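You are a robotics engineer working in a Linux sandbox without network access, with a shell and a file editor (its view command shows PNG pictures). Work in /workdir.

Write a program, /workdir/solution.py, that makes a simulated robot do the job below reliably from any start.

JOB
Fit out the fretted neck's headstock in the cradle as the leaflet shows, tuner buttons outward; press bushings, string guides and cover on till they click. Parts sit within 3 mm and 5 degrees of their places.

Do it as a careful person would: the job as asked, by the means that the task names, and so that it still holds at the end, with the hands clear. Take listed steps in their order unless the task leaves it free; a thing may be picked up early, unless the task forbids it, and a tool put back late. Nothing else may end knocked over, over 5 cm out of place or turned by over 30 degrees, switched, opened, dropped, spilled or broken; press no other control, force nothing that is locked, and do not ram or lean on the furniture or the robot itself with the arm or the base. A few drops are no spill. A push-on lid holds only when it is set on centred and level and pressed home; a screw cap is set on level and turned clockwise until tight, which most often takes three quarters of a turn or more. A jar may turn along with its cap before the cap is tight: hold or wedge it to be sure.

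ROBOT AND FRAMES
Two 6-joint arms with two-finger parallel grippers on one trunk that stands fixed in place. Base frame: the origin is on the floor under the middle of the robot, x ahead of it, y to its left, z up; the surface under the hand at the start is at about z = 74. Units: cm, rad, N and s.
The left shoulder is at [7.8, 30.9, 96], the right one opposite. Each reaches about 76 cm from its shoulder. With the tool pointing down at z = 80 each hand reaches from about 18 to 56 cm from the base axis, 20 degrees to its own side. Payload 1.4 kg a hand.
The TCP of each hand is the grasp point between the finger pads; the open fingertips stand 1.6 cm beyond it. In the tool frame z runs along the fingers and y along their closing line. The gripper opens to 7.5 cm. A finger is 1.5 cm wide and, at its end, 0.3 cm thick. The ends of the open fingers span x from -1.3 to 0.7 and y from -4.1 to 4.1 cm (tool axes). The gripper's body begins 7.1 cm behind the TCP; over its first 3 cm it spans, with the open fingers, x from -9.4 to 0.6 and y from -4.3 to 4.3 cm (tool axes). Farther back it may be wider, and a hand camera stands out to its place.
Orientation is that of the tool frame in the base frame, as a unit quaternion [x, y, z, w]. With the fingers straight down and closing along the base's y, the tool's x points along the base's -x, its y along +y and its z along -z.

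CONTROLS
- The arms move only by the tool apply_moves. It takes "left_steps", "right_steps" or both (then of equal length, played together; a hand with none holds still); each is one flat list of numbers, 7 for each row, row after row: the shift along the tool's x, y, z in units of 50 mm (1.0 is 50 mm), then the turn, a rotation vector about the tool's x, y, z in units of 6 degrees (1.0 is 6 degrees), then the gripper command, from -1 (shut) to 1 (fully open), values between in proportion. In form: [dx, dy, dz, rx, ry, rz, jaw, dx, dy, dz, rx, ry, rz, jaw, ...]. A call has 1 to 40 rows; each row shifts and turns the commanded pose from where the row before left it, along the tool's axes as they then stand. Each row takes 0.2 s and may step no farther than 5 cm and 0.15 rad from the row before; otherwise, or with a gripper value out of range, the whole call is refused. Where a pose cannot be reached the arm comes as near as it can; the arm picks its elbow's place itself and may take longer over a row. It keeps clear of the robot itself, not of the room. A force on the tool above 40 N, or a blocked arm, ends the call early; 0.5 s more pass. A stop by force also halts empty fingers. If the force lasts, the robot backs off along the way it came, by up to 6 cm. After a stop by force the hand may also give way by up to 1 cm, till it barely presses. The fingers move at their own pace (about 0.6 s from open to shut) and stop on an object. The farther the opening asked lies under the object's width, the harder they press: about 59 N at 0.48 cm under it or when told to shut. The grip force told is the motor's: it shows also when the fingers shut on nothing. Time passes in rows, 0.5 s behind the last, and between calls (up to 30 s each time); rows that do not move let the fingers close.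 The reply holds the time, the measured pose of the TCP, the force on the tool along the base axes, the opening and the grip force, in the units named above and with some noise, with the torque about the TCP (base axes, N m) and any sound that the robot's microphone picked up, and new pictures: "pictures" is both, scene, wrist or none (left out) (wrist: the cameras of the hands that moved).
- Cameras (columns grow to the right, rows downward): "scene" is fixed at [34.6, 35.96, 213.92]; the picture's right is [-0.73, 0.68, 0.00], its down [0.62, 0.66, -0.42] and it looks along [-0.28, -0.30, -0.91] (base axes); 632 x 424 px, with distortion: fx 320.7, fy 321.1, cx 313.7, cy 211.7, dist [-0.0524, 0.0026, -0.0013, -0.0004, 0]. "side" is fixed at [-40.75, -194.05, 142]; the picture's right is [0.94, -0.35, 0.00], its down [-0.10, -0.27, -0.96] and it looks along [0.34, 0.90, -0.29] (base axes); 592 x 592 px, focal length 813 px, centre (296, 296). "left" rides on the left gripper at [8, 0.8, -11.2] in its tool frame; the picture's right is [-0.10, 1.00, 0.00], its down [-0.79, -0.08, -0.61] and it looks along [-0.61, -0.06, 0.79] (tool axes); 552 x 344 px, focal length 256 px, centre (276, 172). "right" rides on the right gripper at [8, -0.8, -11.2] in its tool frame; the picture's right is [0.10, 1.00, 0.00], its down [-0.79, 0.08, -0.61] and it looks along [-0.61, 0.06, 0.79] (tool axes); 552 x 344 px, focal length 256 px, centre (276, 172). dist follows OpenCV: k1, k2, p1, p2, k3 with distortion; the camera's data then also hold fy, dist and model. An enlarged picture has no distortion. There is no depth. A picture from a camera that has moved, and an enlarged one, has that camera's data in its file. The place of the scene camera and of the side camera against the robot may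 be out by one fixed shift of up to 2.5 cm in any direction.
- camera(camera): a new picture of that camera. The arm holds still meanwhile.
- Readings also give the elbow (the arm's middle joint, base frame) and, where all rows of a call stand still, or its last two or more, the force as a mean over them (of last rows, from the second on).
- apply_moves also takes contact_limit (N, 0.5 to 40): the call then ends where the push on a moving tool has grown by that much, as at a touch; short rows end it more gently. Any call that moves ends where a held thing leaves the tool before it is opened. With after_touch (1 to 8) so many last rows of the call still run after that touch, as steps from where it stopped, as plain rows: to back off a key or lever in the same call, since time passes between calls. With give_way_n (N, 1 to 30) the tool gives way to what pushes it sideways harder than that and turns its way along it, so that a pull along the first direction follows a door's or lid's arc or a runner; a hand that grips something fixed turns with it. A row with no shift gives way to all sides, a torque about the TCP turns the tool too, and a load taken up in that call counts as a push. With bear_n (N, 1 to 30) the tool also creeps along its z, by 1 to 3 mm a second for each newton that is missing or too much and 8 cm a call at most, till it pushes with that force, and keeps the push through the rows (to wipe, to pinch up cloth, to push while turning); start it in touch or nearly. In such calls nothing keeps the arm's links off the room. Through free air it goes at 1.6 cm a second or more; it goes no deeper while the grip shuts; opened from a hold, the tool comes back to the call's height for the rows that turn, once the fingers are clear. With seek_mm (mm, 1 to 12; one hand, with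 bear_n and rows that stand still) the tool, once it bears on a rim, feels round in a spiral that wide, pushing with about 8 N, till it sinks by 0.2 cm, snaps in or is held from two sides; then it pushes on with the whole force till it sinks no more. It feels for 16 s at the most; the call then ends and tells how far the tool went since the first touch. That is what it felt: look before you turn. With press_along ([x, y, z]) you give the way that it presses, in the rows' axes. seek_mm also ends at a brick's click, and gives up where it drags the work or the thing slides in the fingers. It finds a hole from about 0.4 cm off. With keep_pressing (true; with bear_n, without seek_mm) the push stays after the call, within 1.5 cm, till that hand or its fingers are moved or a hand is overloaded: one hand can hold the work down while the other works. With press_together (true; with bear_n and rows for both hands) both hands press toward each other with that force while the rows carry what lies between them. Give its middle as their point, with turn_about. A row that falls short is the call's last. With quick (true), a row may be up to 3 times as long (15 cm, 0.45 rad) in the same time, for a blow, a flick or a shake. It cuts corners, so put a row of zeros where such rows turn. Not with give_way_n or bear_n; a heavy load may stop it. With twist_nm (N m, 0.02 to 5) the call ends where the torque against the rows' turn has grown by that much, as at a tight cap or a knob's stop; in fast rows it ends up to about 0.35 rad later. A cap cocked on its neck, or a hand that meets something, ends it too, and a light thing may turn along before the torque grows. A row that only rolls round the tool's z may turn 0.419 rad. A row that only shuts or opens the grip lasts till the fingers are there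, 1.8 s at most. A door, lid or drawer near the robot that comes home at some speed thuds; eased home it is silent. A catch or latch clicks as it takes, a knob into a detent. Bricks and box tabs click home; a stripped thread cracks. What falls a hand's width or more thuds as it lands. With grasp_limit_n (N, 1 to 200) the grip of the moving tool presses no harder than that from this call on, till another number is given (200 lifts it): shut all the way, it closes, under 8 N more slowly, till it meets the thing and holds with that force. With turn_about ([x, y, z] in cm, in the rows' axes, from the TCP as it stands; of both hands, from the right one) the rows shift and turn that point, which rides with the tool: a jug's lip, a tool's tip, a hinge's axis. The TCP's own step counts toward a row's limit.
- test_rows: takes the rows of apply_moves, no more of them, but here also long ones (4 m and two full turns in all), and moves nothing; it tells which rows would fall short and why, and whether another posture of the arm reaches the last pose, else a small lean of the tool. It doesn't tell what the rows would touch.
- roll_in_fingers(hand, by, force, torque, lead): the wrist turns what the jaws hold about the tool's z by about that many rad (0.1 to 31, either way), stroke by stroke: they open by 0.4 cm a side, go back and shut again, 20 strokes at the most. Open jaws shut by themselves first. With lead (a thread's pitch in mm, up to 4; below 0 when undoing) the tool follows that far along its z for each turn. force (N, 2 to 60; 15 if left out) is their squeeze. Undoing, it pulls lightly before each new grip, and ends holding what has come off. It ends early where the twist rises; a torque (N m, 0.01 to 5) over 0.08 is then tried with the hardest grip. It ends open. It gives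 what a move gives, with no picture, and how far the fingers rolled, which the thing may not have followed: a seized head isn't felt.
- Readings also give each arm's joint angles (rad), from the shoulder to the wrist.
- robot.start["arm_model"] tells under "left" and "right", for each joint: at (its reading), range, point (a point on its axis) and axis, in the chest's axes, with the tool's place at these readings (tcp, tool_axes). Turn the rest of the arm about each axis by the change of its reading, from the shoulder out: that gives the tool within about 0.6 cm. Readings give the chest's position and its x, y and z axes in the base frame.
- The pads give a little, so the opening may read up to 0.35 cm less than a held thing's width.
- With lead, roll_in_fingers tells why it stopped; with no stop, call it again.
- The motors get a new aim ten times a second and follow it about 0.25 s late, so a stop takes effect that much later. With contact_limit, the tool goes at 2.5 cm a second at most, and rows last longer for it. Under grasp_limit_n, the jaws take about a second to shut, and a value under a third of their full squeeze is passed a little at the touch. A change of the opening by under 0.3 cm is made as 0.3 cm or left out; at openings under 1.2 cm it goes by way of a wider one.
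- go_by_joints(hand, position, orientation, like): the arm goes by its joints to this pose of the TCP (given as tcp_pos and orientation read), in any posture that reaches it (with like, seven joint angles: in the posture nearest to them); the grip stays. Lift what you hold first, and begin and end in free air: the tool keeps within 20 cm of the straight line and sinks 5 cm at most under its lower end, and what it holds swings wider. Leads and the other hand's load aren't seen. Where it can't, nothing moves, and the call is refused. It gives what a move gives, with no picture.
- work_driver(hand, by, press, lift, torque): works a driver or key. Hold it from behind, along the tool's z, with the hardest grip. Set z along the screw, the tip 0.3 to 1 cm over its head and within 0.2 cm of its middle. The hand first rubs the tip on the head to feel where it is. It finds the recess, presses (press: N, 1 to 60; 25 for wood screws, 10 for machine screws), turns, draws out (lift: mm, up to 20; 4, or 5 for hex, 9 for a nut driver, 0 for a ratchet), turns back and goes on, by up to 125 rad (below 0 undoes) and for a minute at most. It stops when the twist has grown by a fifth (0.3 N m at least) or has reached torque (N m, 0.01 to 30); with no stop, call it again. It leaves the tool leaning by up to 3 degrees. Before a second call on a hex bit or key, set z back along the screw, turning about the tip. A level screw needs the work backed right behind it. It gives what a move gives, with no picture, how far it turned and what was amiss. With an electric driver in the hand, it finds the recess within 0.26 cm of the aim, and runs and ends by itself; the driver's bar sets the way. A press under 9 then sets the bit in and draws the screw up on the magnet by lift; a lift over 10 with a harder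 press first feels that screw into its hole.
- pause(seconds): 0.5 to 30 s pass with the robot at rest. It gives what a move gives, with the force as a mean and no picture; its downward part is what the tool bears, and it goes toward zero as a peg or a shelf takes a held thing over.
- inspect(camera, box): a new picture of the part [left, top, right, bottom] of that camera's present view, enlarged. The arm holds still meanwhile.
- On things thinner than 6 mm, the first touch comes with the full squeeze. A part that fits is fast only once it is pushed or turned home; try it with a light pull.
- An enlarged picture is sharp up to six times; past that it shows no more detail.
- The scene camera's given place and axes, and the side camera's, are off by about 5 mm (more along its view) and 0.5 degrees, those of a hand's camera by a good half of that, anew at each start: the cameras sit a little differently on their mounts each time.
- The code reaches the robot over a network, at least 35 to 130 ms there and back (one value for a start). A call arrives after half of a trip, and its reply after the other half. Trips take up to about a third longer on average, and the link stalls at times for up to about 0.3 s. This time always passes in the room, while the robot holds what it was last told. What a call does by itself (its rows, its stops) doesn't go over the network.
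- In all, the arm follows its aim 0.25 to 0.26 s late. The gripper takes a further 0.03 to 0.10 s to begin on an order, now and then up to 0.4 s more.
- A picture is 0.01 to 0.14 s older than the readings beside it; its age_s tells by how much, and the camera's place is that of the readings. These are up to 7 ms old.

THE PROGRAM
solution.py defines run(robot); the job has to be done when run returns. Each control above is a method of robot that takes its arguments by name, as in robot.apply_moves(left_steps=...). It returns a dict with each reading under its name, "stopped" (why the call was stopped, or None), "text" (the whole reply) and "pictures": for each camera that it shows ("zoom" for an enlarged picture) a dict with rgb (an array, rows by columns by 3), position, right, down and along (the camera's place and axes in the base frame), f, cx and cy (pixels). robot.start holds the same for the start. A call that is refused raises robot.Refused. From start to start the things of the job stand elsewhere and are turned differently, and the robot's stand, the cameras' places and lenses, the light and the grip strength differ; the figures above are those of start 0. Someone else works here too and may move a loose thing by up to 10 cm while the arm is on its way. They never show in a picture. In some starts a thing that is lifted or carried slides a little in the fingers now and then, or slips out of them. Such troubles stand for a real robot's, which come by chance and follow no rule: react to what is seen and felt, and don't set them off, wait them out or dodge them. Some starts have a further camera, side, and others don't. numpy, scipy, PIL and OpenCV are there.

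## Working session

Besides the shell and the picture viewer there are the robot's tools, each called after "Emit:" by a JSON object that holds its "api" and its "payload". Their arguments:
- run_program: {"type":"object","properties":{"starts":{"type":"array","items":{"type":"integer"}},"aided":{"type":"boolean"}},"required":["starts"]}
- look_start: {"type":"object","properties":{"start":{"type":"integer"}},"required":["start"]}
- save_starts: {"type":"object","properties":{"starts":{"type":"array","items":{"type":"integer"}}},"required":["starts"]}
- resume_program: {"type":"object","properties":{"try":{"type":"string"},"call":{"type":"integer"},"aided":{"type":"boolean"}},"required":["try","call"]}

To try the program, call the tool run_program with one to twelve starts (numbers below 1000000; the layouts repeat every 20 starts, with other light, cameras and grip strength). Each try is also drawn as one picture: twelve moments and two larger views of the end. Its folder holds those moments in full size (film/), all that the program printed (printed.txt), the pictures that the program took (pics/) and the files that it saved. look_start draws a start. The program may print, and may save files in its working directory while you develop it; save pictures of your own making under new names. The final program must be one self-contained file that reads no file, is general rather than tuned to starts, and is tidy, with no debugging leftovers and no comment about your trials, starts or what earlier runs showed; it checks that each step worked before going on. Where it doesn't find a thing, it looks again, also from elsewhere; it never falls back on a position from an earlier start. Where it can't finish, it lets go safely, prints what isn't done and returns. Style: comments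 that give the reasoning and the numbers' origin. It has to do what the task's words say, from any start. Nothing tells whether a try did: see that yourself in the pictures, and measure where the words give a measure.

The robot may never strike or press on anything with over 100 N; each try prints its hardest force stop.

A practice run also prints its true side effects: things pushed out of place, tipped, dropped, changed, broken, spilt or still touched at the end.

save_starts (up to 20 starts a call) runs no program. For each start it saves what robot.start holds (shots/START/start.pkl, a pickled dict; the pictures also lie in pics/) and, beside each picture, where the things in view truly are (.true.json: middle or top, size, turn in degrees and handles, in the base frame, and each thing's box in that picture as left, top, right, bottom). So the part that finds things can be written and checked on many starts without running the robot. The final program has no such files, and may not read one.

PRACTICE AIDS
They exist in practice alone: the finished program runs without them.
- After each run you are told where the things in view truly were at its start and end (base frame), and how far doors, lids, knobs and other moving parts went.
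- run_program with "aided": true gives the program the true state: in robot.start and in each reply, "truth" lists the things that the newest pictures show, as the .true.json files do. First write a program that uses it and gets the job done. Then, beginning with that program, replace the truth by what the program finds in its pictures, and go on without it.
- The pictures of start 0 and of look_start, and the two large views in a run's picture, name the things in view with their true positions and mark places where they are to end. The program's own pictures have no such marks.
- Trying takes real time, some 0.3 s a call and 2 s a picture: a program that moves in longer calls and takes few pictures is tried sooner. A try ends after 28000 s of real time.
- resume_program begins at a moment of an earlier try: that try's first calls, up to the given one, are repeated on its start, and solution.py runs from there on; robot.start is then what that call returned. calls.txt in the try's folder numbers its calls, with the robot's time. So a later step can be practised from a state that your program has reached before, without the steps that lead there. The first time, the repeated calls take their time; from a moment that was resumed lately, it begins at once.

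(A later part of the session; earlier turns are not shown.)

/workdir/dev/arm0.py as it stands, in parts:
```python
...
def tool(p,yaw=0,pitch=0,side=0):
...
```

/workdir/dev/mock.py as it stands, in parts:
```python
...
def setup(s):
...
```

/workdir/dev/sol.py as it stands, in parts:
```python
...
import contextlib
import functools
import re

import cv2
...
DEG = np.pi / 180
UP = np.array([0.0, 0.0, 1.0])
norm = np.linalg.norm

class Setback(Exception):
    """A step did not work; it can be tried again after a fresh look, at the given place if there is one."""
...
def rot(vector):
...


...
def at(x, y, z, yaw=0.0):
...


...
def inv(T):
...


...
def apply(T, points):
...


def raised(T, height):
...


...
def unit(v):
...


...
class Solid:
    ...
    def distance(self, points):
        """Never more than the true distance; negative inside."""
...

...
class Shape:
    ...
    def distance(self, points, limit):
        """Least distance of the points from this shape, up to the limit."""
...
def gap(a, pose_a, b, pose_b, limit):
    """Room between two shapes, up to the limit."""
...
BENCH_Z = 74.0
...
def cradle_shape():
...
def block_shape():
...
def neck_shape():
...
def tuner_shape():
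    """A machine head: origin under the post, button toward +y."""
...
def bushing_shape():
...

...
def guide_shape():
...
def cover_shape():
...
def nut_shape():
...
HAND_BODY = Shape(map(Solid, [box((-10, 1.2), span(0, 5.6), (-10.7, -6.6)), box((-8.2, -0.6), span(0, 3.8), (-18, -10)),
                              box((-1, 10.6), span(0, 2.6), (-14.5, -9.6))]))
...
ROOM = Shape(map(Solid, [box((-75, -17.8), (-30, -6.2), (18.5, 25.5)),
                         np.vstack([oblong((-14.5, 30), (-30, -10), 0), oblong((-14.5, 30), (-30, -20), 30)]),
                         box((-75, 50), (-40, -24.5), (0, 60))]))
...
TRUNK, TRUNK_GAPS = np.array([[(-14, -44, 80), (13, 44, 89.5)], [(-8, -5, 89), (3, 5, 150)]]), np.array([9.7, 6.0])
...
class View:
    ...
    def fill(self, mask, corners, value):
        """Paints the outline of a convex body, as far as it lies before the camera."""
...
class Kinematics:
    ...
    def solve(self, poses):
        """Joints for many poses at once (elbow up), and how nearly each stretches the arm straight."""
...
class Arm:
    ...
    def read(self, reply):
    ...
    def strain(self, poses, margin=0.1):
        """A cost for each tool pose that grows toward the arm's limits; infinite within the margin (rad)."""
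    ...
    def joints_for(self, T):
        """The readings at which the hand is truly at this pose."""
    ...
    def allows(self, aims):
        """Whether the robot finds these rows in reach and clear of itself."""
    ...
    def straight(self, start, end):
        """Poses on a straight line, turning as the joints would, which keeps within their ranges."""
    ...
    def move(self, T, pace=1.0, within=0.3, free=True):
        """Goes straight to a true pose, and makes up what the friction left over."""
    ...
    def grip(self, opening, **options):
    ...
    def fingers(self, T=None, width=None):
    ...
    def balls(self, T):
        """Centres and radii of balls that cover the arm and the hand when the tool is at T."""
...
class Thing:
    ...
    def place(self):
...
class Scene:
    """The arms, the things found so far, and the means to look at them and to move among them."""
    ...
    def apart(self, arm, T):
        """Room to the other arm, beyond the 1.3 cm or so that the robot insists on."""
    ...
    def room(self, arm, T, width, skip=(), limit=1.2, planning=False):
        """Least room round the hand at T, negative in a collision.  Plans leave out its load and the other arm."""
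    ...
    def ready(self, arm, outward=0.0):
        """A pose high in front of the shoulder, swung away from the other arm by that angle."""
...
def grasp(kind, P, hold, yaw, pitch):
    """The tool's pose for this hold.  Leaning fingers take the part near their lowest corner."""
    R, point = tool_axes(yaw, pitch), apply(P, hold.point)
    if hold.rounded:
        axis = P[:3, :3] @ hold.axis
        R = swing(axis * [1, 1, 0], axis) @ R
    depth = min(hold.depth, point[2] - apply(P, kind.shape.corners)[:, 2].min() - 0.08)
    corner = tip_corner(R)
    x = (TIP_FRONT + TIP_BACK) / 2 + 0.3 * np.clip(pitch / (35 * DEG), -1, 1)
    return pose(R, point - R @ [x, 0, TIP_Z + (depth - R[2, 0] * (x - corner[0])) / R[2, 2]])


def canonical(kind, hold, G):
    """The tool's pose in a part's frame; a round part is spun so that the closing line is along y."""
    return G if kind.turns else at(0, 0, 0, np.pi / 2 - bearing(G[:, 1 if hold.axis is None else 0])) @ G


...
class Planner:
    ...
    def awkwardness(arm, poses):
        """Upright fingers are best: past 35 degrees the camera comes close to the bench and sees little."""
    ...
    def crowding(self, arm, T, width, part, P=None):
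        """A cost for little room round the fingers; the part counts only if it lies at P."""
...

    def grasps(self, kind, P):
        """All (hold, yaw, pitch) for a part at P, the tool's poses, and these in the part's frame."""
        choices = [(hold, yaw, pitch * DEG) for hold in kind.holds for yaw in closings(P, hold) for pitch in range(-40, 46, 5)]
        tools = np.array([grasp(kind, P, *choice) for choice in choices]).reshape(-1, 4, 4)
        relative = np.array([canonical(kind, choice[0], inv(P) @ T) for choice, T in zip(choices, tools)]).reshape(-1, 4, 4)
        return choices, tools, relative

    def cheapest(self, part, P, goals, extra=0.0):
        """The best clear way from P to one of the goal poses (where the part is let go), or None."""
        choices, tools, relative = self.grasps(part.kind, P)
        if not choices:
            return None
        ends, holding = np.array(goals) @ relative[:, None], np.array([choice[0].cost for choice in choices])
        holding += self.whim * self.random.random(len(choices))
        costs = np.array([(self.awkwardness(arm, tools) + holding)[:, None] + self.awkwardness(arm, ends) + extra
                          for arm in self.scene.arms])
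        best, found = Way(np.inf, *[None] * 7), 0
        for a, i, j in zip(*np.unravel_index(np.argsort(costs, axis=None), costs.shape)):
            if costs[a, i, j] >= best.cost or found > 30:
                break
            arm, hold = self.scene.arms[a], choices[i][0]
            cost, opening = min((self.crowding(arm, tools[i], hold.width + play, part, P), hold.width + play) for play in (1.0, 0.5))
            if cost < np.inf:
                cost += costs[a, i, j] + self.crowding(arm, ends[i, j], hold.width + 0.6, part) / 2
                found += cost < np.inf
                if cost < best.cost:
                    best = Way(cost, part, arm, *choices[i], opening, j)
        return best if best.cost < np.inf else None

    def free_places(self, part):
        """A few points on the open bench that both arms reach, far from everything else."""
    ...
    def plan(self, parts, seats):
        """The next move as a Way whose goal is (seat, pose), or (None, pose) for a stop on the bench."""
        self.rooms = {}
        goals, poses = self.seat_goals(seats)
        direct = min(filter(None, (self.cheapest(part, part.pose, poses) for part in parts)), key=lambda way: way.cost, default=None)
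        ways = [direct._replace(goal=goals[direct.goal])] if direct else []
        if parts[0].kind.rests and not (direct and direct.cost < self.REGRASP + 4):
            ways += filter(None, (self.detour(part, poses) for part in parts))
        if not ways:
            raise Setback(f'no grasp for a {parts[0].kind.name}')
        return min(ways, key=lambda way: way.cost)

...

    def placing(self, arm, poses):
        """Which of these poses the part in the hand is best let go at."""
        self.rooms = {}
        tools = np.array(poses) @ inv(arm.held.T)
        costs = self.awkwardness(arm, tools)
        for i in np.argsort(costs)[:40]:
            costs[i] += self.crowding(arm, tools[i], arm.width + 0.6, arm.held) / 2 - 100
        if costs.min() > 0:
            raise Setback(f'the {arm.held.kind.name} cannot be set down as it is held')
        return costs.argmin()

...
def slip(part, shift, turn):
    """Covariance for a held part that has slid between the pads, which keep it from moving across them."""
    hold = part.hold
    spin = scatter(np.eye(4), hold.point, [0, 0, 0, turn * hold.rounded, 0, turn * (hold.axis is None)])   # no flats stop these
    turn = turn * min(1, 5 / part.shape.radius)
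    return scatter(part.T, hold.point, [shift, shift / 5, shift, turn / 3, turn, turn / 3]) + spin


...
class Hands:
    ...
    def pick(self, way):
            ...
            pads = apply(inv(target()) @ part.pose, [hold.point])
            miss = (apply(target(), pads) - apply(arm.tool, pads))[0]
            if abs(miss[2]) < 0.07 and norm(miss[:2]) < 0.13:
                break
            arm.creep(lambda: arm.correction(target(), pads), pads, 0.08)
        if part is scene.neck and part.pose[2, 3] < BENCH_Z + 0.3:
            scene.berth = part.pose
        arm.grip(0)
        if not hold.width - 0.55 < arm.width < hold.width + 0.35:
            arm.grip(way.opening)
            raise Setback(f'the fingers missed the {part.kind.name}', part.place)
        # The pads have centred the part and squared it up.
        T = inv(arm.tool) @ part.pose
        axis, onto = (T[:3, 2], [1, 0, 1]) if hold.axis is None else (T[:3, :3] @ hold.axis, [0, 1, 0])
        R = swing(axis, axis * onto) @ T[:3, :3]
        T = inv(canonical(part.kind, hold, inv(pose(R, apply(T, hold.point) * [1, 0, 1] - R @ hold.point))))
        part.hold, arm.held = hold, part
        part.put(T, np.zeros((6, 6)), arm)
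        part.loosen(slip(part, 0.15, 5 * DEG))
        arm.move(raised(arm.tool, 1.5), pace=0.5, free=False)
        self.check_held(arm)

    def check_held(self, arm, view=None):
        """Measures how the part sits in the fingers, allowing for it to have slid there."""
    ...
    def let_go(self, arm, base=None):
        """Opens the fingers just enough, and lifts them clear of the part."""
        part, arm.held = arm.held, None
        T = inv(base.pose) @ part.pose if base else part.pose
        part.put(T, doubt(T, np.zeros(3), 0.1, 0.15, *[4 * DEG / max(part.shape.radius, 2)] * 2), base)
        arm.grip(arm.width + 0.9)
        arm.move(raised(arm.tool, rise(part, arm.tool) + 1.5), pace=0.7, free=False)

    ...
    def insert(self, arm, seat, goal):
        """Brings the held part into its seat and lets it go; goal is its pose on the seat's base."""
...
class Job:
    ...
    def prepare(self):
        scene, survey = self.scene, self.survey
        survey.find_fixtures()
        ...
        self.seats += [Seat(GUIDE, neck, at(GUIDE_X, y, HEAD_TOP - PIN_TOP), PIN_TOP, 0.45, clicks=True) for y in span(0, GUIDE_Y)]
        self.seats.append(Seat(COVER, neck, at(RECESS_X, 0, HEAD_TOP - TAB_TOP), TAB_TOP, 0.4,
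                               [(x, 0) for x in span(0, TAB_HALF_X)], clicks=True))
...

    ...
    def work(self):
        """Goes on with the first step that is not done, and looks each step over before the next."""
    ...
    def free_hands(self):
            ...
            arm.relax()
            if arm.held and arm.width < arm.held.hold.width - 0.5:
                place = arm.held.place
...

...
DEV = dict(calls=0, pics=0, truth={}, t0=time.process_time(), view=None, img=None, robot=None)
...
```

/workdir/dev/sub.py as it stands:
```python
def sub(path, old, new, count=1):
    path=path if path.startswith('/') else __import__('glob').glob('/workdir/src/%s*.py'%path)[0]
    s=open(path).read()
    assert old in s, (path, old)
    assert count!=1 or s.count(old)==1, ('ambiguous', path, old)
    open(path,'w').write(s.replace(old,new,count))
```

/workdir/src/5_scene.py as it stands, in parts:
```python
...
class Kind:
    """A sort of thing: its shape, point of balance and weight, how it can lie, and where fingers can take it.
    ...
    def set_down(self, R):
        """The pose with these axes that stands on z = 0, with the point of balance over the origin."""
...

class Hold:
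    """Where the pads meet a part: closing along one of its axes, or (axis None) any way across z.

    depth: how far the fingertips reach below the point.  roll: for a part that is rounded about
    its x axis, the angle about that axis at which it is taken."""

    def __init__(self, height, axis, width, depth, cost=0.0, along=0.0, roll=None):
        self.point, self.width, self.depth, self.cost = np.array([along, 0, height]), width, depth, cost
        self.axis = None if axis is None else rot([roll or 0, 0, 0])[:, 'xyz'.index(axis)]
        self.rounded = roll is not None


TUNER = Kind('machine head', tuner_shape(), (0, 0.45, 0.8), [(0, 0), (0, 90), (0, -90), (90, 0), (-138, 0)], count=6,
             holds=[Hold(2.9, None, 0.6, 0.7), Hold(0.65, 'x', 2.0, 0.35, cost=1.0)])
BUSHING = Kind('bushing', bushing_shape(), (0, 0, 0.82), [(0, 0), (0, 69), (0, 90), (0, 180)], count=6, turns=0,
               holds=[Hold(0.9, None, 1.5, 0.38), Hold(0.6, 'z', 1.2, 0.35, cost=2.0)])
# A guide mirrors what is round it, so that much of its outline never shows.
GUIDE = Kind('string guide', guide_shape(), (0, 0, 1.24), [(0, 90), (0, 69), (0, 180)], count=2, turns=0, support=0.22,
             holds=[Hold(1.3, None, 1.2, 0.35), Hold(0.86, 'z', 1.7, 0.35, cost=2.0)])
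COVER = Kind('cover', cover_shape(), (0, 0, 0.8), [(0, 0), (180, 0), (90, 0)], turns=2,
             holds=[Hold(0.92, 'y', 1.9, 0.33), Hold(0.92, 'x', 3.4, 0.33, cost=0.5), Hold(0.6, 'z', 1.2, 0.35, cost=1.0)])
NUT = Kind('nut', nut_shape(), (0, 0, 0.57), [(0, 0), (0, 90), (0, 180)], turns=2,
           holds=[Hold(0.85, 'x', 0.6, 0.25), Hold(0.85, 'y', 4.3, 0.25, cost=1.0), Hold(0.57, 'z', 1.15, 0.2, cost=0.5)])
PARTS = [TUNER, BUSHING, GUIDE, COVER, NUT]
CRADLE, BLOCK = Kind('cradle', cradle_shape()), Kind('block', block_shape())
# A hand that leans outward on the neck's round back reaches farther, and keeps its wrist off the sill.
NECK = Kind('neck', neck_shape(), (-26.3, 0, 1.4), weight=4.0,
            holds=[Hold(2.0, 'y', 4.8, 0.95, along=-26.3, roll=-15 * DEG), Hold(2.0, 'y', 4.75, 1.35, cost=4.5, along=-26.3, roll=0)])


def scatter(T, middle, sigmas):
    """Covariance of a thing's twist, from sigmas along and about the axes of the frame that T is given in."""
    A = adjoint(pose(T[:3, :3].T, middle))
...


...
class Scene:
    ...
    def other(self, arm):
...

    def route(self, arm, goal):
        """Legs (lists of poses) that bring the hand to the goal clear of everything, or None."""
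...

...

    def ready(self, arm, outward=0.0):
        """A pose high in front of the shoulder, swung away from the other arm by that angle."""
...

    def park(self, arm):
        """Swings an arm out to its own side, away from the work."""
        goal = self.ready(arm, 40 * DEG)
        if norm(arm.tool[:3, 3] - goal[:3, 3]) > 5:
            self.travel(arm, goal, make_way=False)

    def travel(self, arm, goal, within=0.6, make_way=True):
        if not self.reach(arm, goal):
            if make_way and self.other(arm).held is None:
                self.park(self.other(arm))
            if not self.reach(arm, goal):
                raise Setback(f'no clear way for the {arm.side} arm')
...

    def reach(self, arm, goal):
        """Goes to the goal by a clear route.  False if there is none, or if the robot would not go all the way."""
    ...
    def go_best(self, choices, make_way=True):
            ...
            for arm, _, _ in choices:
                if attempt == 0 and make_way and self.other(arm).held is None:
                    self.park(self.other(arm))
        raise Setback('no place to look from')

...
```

```bash
cd /workdir; cat > dev/why.py <<'E'
from data import *
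def parts_room(S,arm,T,width):
    out={}
    centres,radii=arm.balls(T); bodies=[('f-',*arm.fingers(T,width)[0]),('f+',*arm.fingers(T,width)[1]),('body',HAND_BODY,T)]+([('held',arm.held.shape,T@arm.held.T)] if arm.held else [])
    out['apart']=S.apart(arm,T)
    for i,(low,high) in enumerate(TRUNK):
        near=centres[[10,12]]; out['trunk%d'%i]=(norm(near-np.clip(near,low,high),axis=1)-TRUNK_GAPS).min()+0.7
    local=apply(inv(S.cradle.T),centres[:7])
    for i,solid in enumerate(ROOM.solids):
        d=solid.distance(local)-radii[:7]+1.2; out['room%d-ball%d'%(i,d.argmin())]=d.min()
    for n,sh,P in bodies:
        out[n+'-room']=gap(sh,P,ROOM,S.cradle.T,3)+0.7
        out[n+'-bench']=apply(P,sh.corners)[:,2].min()-BENCH_Z+0.15
        for t in S.things:
            if t.holder is not arm: k=n+'-'+t.kind.name; out[k]=min(out.get(k,9),gap(sh,P,t.shape,t.pose,3))
    return ' '.join('%s %.2f'%kv for kv in sorted(out.items(),key=lambda kv:kv[1])[:3])
def why(S,arm,goal):
    start=arm.tool
    print('start',start[:3,3],parts_room(S,arm,start,arm.width),'strain',arm.strain(start,0.01)); print('goal',goal[:3,3],parts_room(S,arm,goal,arm.width),'strain',arm.strain(goal,0.01))
    ends=[(P[:2,3],min(0.5,S.room(arm,P,arm.width))-0.1) for P in (start,goal)]
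    need=lambda P:min(1.2,*(room+0.5*norm(P[:2,3]-end) for end,room in ends))
    top=max(start[2,3],goal[2,3])
    ways=[[]]+[[raised(P,top+h-P[2,3]) for P in (start,goal)] for h in (0,1.5,3.5,7,13)]+[[raised(start,h),raised(goal,h)] for h in (4,8)]
    ways+=[[raised(start,a),S.ready(arm),raised(goal,b)] for a,b in ((8,8),(8,0),(0,8),(3,3),(0,0))]
    for k,stops in enumerate(ways):
        stops=[start,*stops,goal]; poses=[P for a,b in zip(stops,stops[1:]) if abs(a-b).max()>0.01 for P in arm.straight(a,b)]
        for P in poses:
            if not np.isfinite(arm.strain(P,margin=0.01)): print(k,'strain',P[:3,3],arm.kin.solve((inv(arm.stand)@P)[None])); break
            if S.room(arm,P,arm.width)<need(P): print(k,'need %.2f'%need(P),P[:3,3],parts_room(S,arm,P,arm.width)); break
        else: print(k,'ok')
E
cat > /tmp/w5.py <<'E'
import sys; sys.path.insert(0,'/workdir/dev')
from mock import *
from why import *
import mock
DEV['file']=open('/dev/null','w')
J=setup(int(sys.argv[1])); S=J.scene
_t=Scene.travel
def travel(s,arm,goal,*a,**k):
    try: return _t(s,arm,goal,*a,**k)
    except Setback:
        why(s,arm,goal); sys.exit()
Scene.travel=travel
J.work()
E
python3 /tmp/w5.py 5
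```

```text
start [ 43.004 -24.789  82.498] body-room 1.23 f+-neck 1.40 f--neck 1.47 strain 0.21232430749476544
goal [ 26.683 -47.355  97.   ] f--cradle 3.00 f--block 3.00 f--neck 3.00 strain 1.3013920146056075e-09
0 need 1.20 [ 41.984 -26.2    83.404] room0-ball5 -0.37 body-room 1.56 f+-neck 2.18
1 need 1.20 [ 41.984 -26.2    97.   ] body-room 0.81 f--room 0.95 f--cradle 3.00
2 strain [ 43.004 -24.789  98.5  ] (array([[ 0.422,  0.582,  1.202,  1.545,  1.993, -1.111]]), array([0.886]))
3 strain [ 43.004 -24.789  98.25 ] (array([[ 0.422,  0.582,  1.213,  1.535,  1.993, -1.111]]), array([0.884]))
4 strain [ 43.004 -24.789  99.222] (array([[ 0.422,  0.583,  1.172,  1.575,  1.993, -1.111]]), array([0.893]))
5 strain [ 43.004 -24.789  98.541] (array([[ 0.422,  0.582,  1.201,  1.547,  1.993, -1.111]]), array([0.887]))
6 need 1.20 [ 41.984 -26.2    87.404] room0-ball5 -0.37 body-room 0.94 f--room 1.03
7 need 1.20 [ 41.984 -26.2    91.404] f--room 0.62 body-room 0.83 room0-ball5 1.28
8 need 0.87 [ 42.17  -25.224  91.04 ] f--room 0.71 body-room 0.94 room0-ball5 1.11
9 need 0.87 [ 42.17  -25.224  91.04 ] f--room 0.71 body-room 0.94 room0-ball5 1.11
10 need 0.87 [ 42.17  -25.224  83.706] room0-ball5 0.58 body-room 1.44 f--room 2.13
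11 need 0.87 [ 42.17  -25.224  86.456] room0-ball5 0.58 body-room 1.12 f--room 1.21
12 need 0.87 [ 42.17  -25.224  83.706] room0-ball5 0.58 body-room 1.44 f--room 2.13
```

```bash
cd /workdir; cat > /tmp/w6.py <<'E'
import sys; sys.path.insert(0,'/workdir/dev')
from mock import *
from why import *
DEV['file']=open('/dev/null','w')
import matplotlib; matplotlib.use('Agg'); import matplotlib.pyplot as plt
fig,ax=plt.subplots(1,3,figsize=(18,7))
for a,s in zip(ax,(0,2,4)):
    J=setup(s); S=J.scene; J.prepare()
    for t in S.things:
        for so in t.shape.solids:
            c=apply(t.pose,so.corners)[:,:2]; h=c[ConvexHull(c).vertices]; a.fill(h[:,0],h[:,1],fill=False,lw=0.6)
    a.set_xlim(40,70); a.set_ylim(5,40); a.set_aspect('equal')
    for p in S.parts:
        ch,tools,rel=J.planner.grasps(p.kind,p.pose); best=np.inf; n=0
        for arm in S.arms:
            c=J.planner.awkwardness(arm,tools)
            for i in np.argsort(c)[:60]:
                if np.isfinite(c[i]): n+=1; best=min(best,c[i]+J.planner.crowding(arm,tools[i],ch[i][0].width+0.5,p,p.pose))
        a.text(*p.place[:2],'%.1f'%best,color='r')
plt.tight_layout(); plt.savefig('v/a.png',dpi=80)
E
python3 /tmp/w6.py
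```

```text
Traceback (most recent call last):
  File "/tmp/w6.py", line 5, in <module>
    import matplotlib; matplotlib.use('Agg'); import matplotlib.pyplot as plt
    ^^^^^^^^^^^^^^^^^
ModuleNotFoundError: No module named 'matplotlib'
```

```bash
cd /workdir; cat > /tmp/w6.py <<'E'
import sys; sys.path.insert(0,'/workdir/dev')
from mock import *
from why import *
DEV['file']=open('/dev/null','w')
ims=[]
for s in (0,2,4):
    J=setup(s); S=J.scene; J.prepare(); im=np.full((700,600,3),255,np.uint8); px=lambda p:np.round((np.array(p)[...,:2]-[40,40])*[20,-20]).astype(np.int32)
    for t in S.things:
        for so in t.shape.solids:
            c=apply(t.pose,so.corners)[:,:2]; cv2.polylines(im,[px(c[ConvexHull(c).vertices])],True,(0,0,0))
    for p in S.parts:
        ch,tools,rel=J.planner.grasps(p.kind,p.pose); best=np.inf; n=0
        for arm in S.arms:
            c=J.planner.awkwardness(arm,tools)
            for i in np.argsort(c)[:60]:
                if np.isfinite(c[i]): n+=1; best=min(best,c[i]+J.planner.crowding(arm,tools[i],ch[i][0].width+0.5,p,p.pose))
        cv2.putText(im,'%.1f/%d'%(best,n),tuple(map(int,px(p.place))),0,0.6,(0,0,255),2)
    ims.append(im)
cv2.imwrite('v/a.png',np.hstack(ims))
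E
python3 /tmp/w6.py
```

```text
(no output)
```

View /workdir/v/a.png

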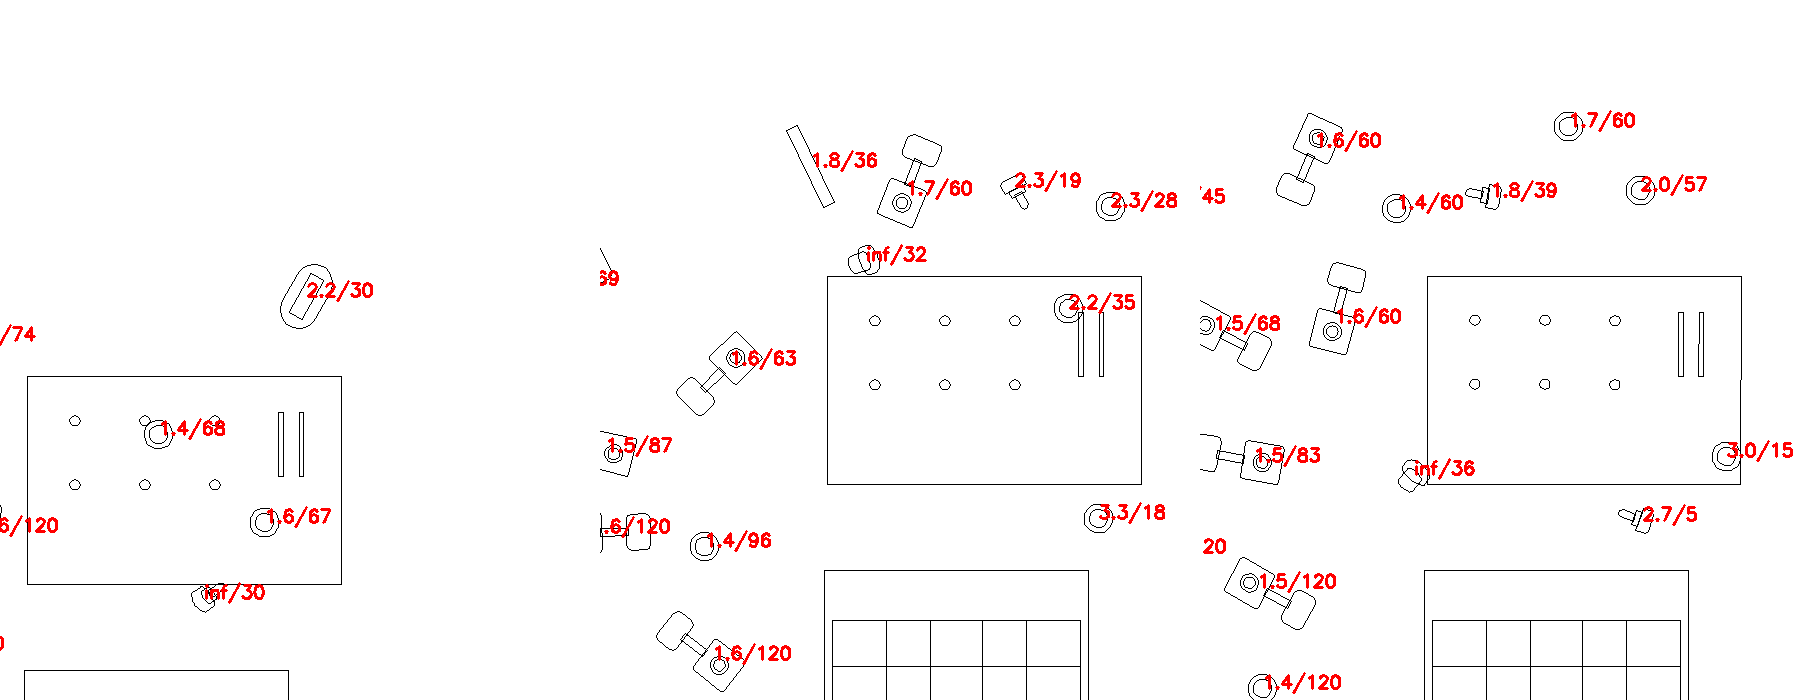

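```bash
cd /workdir/dev && cat > /tmp/e5.py <<'E'
from sub import sub
sub('1','''UP = np.array([0.0, 0.0, 1.0])
''','''X, Y, UP = np.eye(3)
''')
old=open('/workdir/src/5_scene.py').read()
a=old.index('class Hold:'); b=old.index('def scatter(')
sub('5',old[a:b],'''class Hold:
    """Where the pads meet a part: closing along an axis in its frame, or (axis None) any way across its z.

    depth: how far the fingertips reach below the point.  rounded: the axis about which the part is
    round there, so that the pads don't square it up.  rough: it may turn any way as they shut."""

    def __init__(self, point, axis, width, depth, cost=0.0, rounded=(0, 0, 0), rough=False):
        self.point, self.axis, self.width, self.depth, self.cost = np.array(point, float), axis, width, depth, cost
        self.rounded, self.rough = UP if axis is None else np.array(rounded), rough


TUNER = Kind('machine head', tuner_shape(), (0, 0.45, 0.8), [(0, 0), (0, 90), (0, -90), (90, 0), (-138, 0)], count=6,
             holds=[Hold(2.9 * UP, None, 0.6, 0.7), Hold(0.65 * UP, X, 2.0, 0.35, cost=1.0)])
BUSHING = Kind('bushing', bushing_shape(), (0, 0, 0.82), [(0, 0), (0, 69), (0, 90), (0, 180)], count=6, turns=0,
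               holds=[Hold(0.9 * UP, None, 1.5, 0.38), Hold(0.6 * UP, UP, 1.2, 0.35, cost=2.0)])
# A guide mirrors what is round it, so that much of its outline never shows.
GUIDE = Kind('string guide', guide_shape(), (0, 0, 1.24), [(0, 90), (0, 69), (0, 180)], count=2, turns=0, support=0.22,
             holds=[Hold(1.3 * UP, None, 1.2, 0.35), Hold(0.86 * UP, UP, 1.7, 0.35, cost=2.0)])
COVER = Kind('cover', cover_shape(), (0, 0, 0.8), [(0, 0), (180, 0), (90, 0)], turns=2,
             holds=[Hold(0.92 * UP, Y, 1.9, 0.33), Hold(0.92 * UP, X, 3.4, 0.22, cost=0.5, rounded=UP),
                    Hold(0.6 * UP, UP, 1.2, 0.35, cost=1.0)])
NUT = Kind('nut', nut_shape(), (0, 0, 0.57), [(0, 0), (0, 90), (0, 180)], turns=2,
           holds=[Hold(0.85 * UP, X, 0.6, 0.25), Hold(0.85 * UP, Y, 4.3, 0.25, cost=1.0), Hold(0.57 * UP, UP, 1.15, 0.2, cost=0.5)])
PARTS = [TUNER, BUSHING, GUIDE, COVER, NUT]
CRADLE, BLOCK = Kind('cradle', cradle_shape()), Kind('block', block_shape())
# A hand that leans outward on the neck's round back reaches farther, and keeps its wrist off the sill.
NECK = Kind('neck', neck_shape(), (-26.3, 0, 1.4), weight=4.0,
            holds=[Hold((-26.3, 0, 2), rot(-15 * DEG * X) @ Y, 4.8, 0.95, rounded=X),
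                   Hold((-26.3, 0, 2), Y, 4.75, 1.35, cost=4.5, rounded=X)])


''')
sub('8','''    if hold.rounded:
        axis''','''    if kind is NECK:                                  # the pads meet it as the hold says, however it is tilted
        axis''')
sub('8','''    return G if kind.turns else at(''','''    return G if kind.turns or hold.rough else at(''')
sub('9a','''    spin = scatter(np.eye(4), hold.point, [0, 0, 0, turn * hold.rounded, 0, turn * (hold.axis is None)])   # no flats stop these
''','''    spin = scatter(np.eye(4), hold.point, np.r_[0, 0, 0, turn * hold.rounded])
''')
sub('8','''    def grasps(self, kind, P):''','''    def grasps(self, kind, P, holds=None):''')
sub('8','''for hold in kind.holds for yaw''','''for hold in holds or kind.holds for yaw''')
sub('8','''    def cheapest(self, part, P, goals, extra=0.0):''','''    def cheapest(self, part, P, goals, extra=0.0, holds=None):''')
sub('8','''self.grasps(part.kind, P)
''','''self.grasps(part.kind, P, holds)
''')
sub('8','''        if not ways:
            raise Setback(f'no grasp''','''            ways = ways or list(filter(None, map(self.clearing, parts)))
        if not ways:
            raise Setback(f'no grasp''')
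sub('8','''    def placing(self''','''    def clearing(self, part):
        """A way to take a part that lies against something however the fingers fit, and lay it in the open as it is."""
        P, corners, holds = part.pose, apply(part.pose, part.shape.corners), []
        for yaw in np.arange(0, 180, 12) * DEG:
            axis, across = rot(yaw * UP)[:, :2].T
            extent = (corners - part.place) @ axis
            for shift in (-0.35, 0, 0.35):
                point = part.place + (extent.min() + extent.max()) / 2 * axis + shift * across
                holds.append(Hold(apply(inv(P), point), axis @ P[:3, :3], np.ptp(extent), 0.4, 2 * abs(shift), rough=True))
        goals = [at(*place, turn * DEG) @ part.kind.set_down(P[:3, :3]) for place in self.free_places(part) for turn in (-45, 0, 45)]
        way = self.cheapest(part, P, goals, holds=holds) if goals else None
        return way and way._replace(goal=(None, goals[way.goal]))

    def placing(self''')
sub('9a','''        if not hold.width - 0.55 < arm.width < hold.width + 0.35:''','''        if not (0.1 if hold.rough else hold.width - 0.55) < arm.width < hold.width + 0.35:''')
sub('9a','''        arm.move(raised(arm.tool, 1.5), pace=0.5, free=False)
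        self.check_held(arm)
''','''        arm.move(raised(arm.tool, 1.5), pace=0.5, free=False)
        if not hold.rough:
            self.check_held(arm)
''')
sub('9a','arm.grip(arm.width + 0.9)','arm.grip(arm.width + 0.8)')
sub('9b','arm.width < arm.held.hold.width - 0.5:','arm.width < 0.1:')
sub('9b','TAB_TOP, 0.4,','TAB_TOP, 0.3,')
# routes
old=open('/workdir/src/5_scene.py').read()
a=old.index('    def route(self'); b=old.index('    def ready(self')
sub('5',old[a:b],'''    def ways(self, arm, start, goal):
        """Lists of stops between two poses, the simplest first: straight, over the top, or drawn in toward the shoulder."""
        def exits(P):
            inward = at(*-6 * unit((P[:3, 3] - arm.foot) * [1, 1, 0]))
            return [[raised(P, up)] + [inward @ raised(P, up)] * drawn for up, drawn in ((3, 1), (8, 0), (7, 1), (3, 0), (0, 1), (0, 0))]
        yield []
        for height in max(start[2, 3], goal[2, 3]) + np.array([0, 1.5, 3.5, 7, 13]):
            yield [raised(P, height - P[2, 3]) for P in (start, goal)]
        for between in ([], [self.ready(arm)]):
            for out, back in itertools.product(exits(start), exits(goal)):
                yield out + between + back[::-1]

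    def route(self, arm, goal):
        """Legs (lists of poses) that bring the hand to the goal clear of everything, or None."""
        if self.apart(arm, goal) < 1.5:
            return None
        ends, known = [(P[:2, 3], min(0.5, self.room(arm, P, arm.width)) - 0.1) for P in (arm.tool, goal)], {}

        def clear(P):                                 # 1.2 cm on the way, less only right by a tight end
            return self.room(arm, P, arm.width) >= min(1.2, *(room + 0.5 * norm(P[:2, 3] - end) for end, room in ends))

        def leg(a, b):
            key = a.tobytes() + b.tobytes()
            if key not in known:
                poses = arm.straight(a, b)
                known[key] = np.isfinite(arm.strain(poses, margin=0.01)).all() and all(map(clear, poses)) and poses
            return known[key]
        refusals = 0
        for stops in self.ways(arm, arm.tool, goal):
            stops = [arm.tool, *stops, goal]
            pairs = [(a, b) for a, b in zip(stops, stops[1:]) if abs(a - b).max() > 0.01]
            if refusals < 6 and all(leg(a, b) for a, b in pairs):
                legs = [leg(a, b) for a, b in pairs]
                if not legs or arm.allows([arm.joints_for(P) for P in sum(legs, [])[::-2][::-1]]):
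                    return legs
                refusals += 1
        return None

''')
sub('1','import functools\n','import functools\nimport itertools\n')
sub('5','''                if attempt == 0 and make_way and self.other(arm).held is None:
                    self.park(self.other(arm))
''','''                if attempt == 0 and make_way:
                    self.park(self.other(arm))
''')
sub('5','''            if make_way and self.other(arm).held is None:
                self.park(self.other(arm))
''','''            self.park(self.other(arm))
''')
sub('5','''    def travel(self, arm, goal, within=0.6, make_way=True):''','''    def travel(self, arm, goal, within=0.6):''')
sub('5','''        """Swings an arm out to its own side, away from the work."""
        goal = self.ready(arm, 40 * DEG)
        if norm(arm.tool[:3, 3] - goal[:3, 3]) > 5:
            self.travel(arm, goal, make_way=False)
''','''        """Swings an empty arm out to its own side, away from the work, if it can."""
        goal = self.ready(arm, 40 * DEG)
        if not arm.held and norm(arm.tool[:3, 3] - goal[:3, 3]) > 5:
            self.reach(arm, goal)
''')
E
PYTHONPATH=. python3 /tmp/e5.py; cd ..; grep -n "\bX\b\|\bY\b" src/3*.py src/4*.py src/5*.py src/6*.py src/7*.py src/8*.py src/9*.py | grep -v Hold | cut -c1-160
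```

```text
src/3_vision.py:156:        X = apply(T, points)
src/3_vision.py:157:        slope = np.zeros((len(X), 2, 3))
src/3_vision.py:158:        slope[:, 0, 0] = slope[:, 1, 1] = self.f / X[:, 2]
src/3_vision.py:159:        slope[:, :, 2] = -self.f * X[:, :2] / X[:, 2:] ** 2
src/3_vision.py:161:        return self.project(X), np.concatenate([slope, np.cross(points[:, None], slope)], 2)
src/5_scene.py:204:        X = apply(inv(arm.camera), point)
src/5_scene.py:205:        half = size / 2 * np.clip(2 * radius * f / max(X[2], 1) / size[1], 1 / 6, 1)
src/5_scene.py:206:        middle = np.clip(X[:2] / max(X[2], 1) * f + centre, half, size - half)
src/5_scene.py:229:            X = apply(back @ T, shape.middle)
src/5_scene.py:230:            beside = abs(view.project(X) - view.size / 2) - view.size / 2
src/5_scene.py:231:            if X[2] < 2 * shape.radius or beside.max() < 2 * shape.radius * view.f / X[2]:
```

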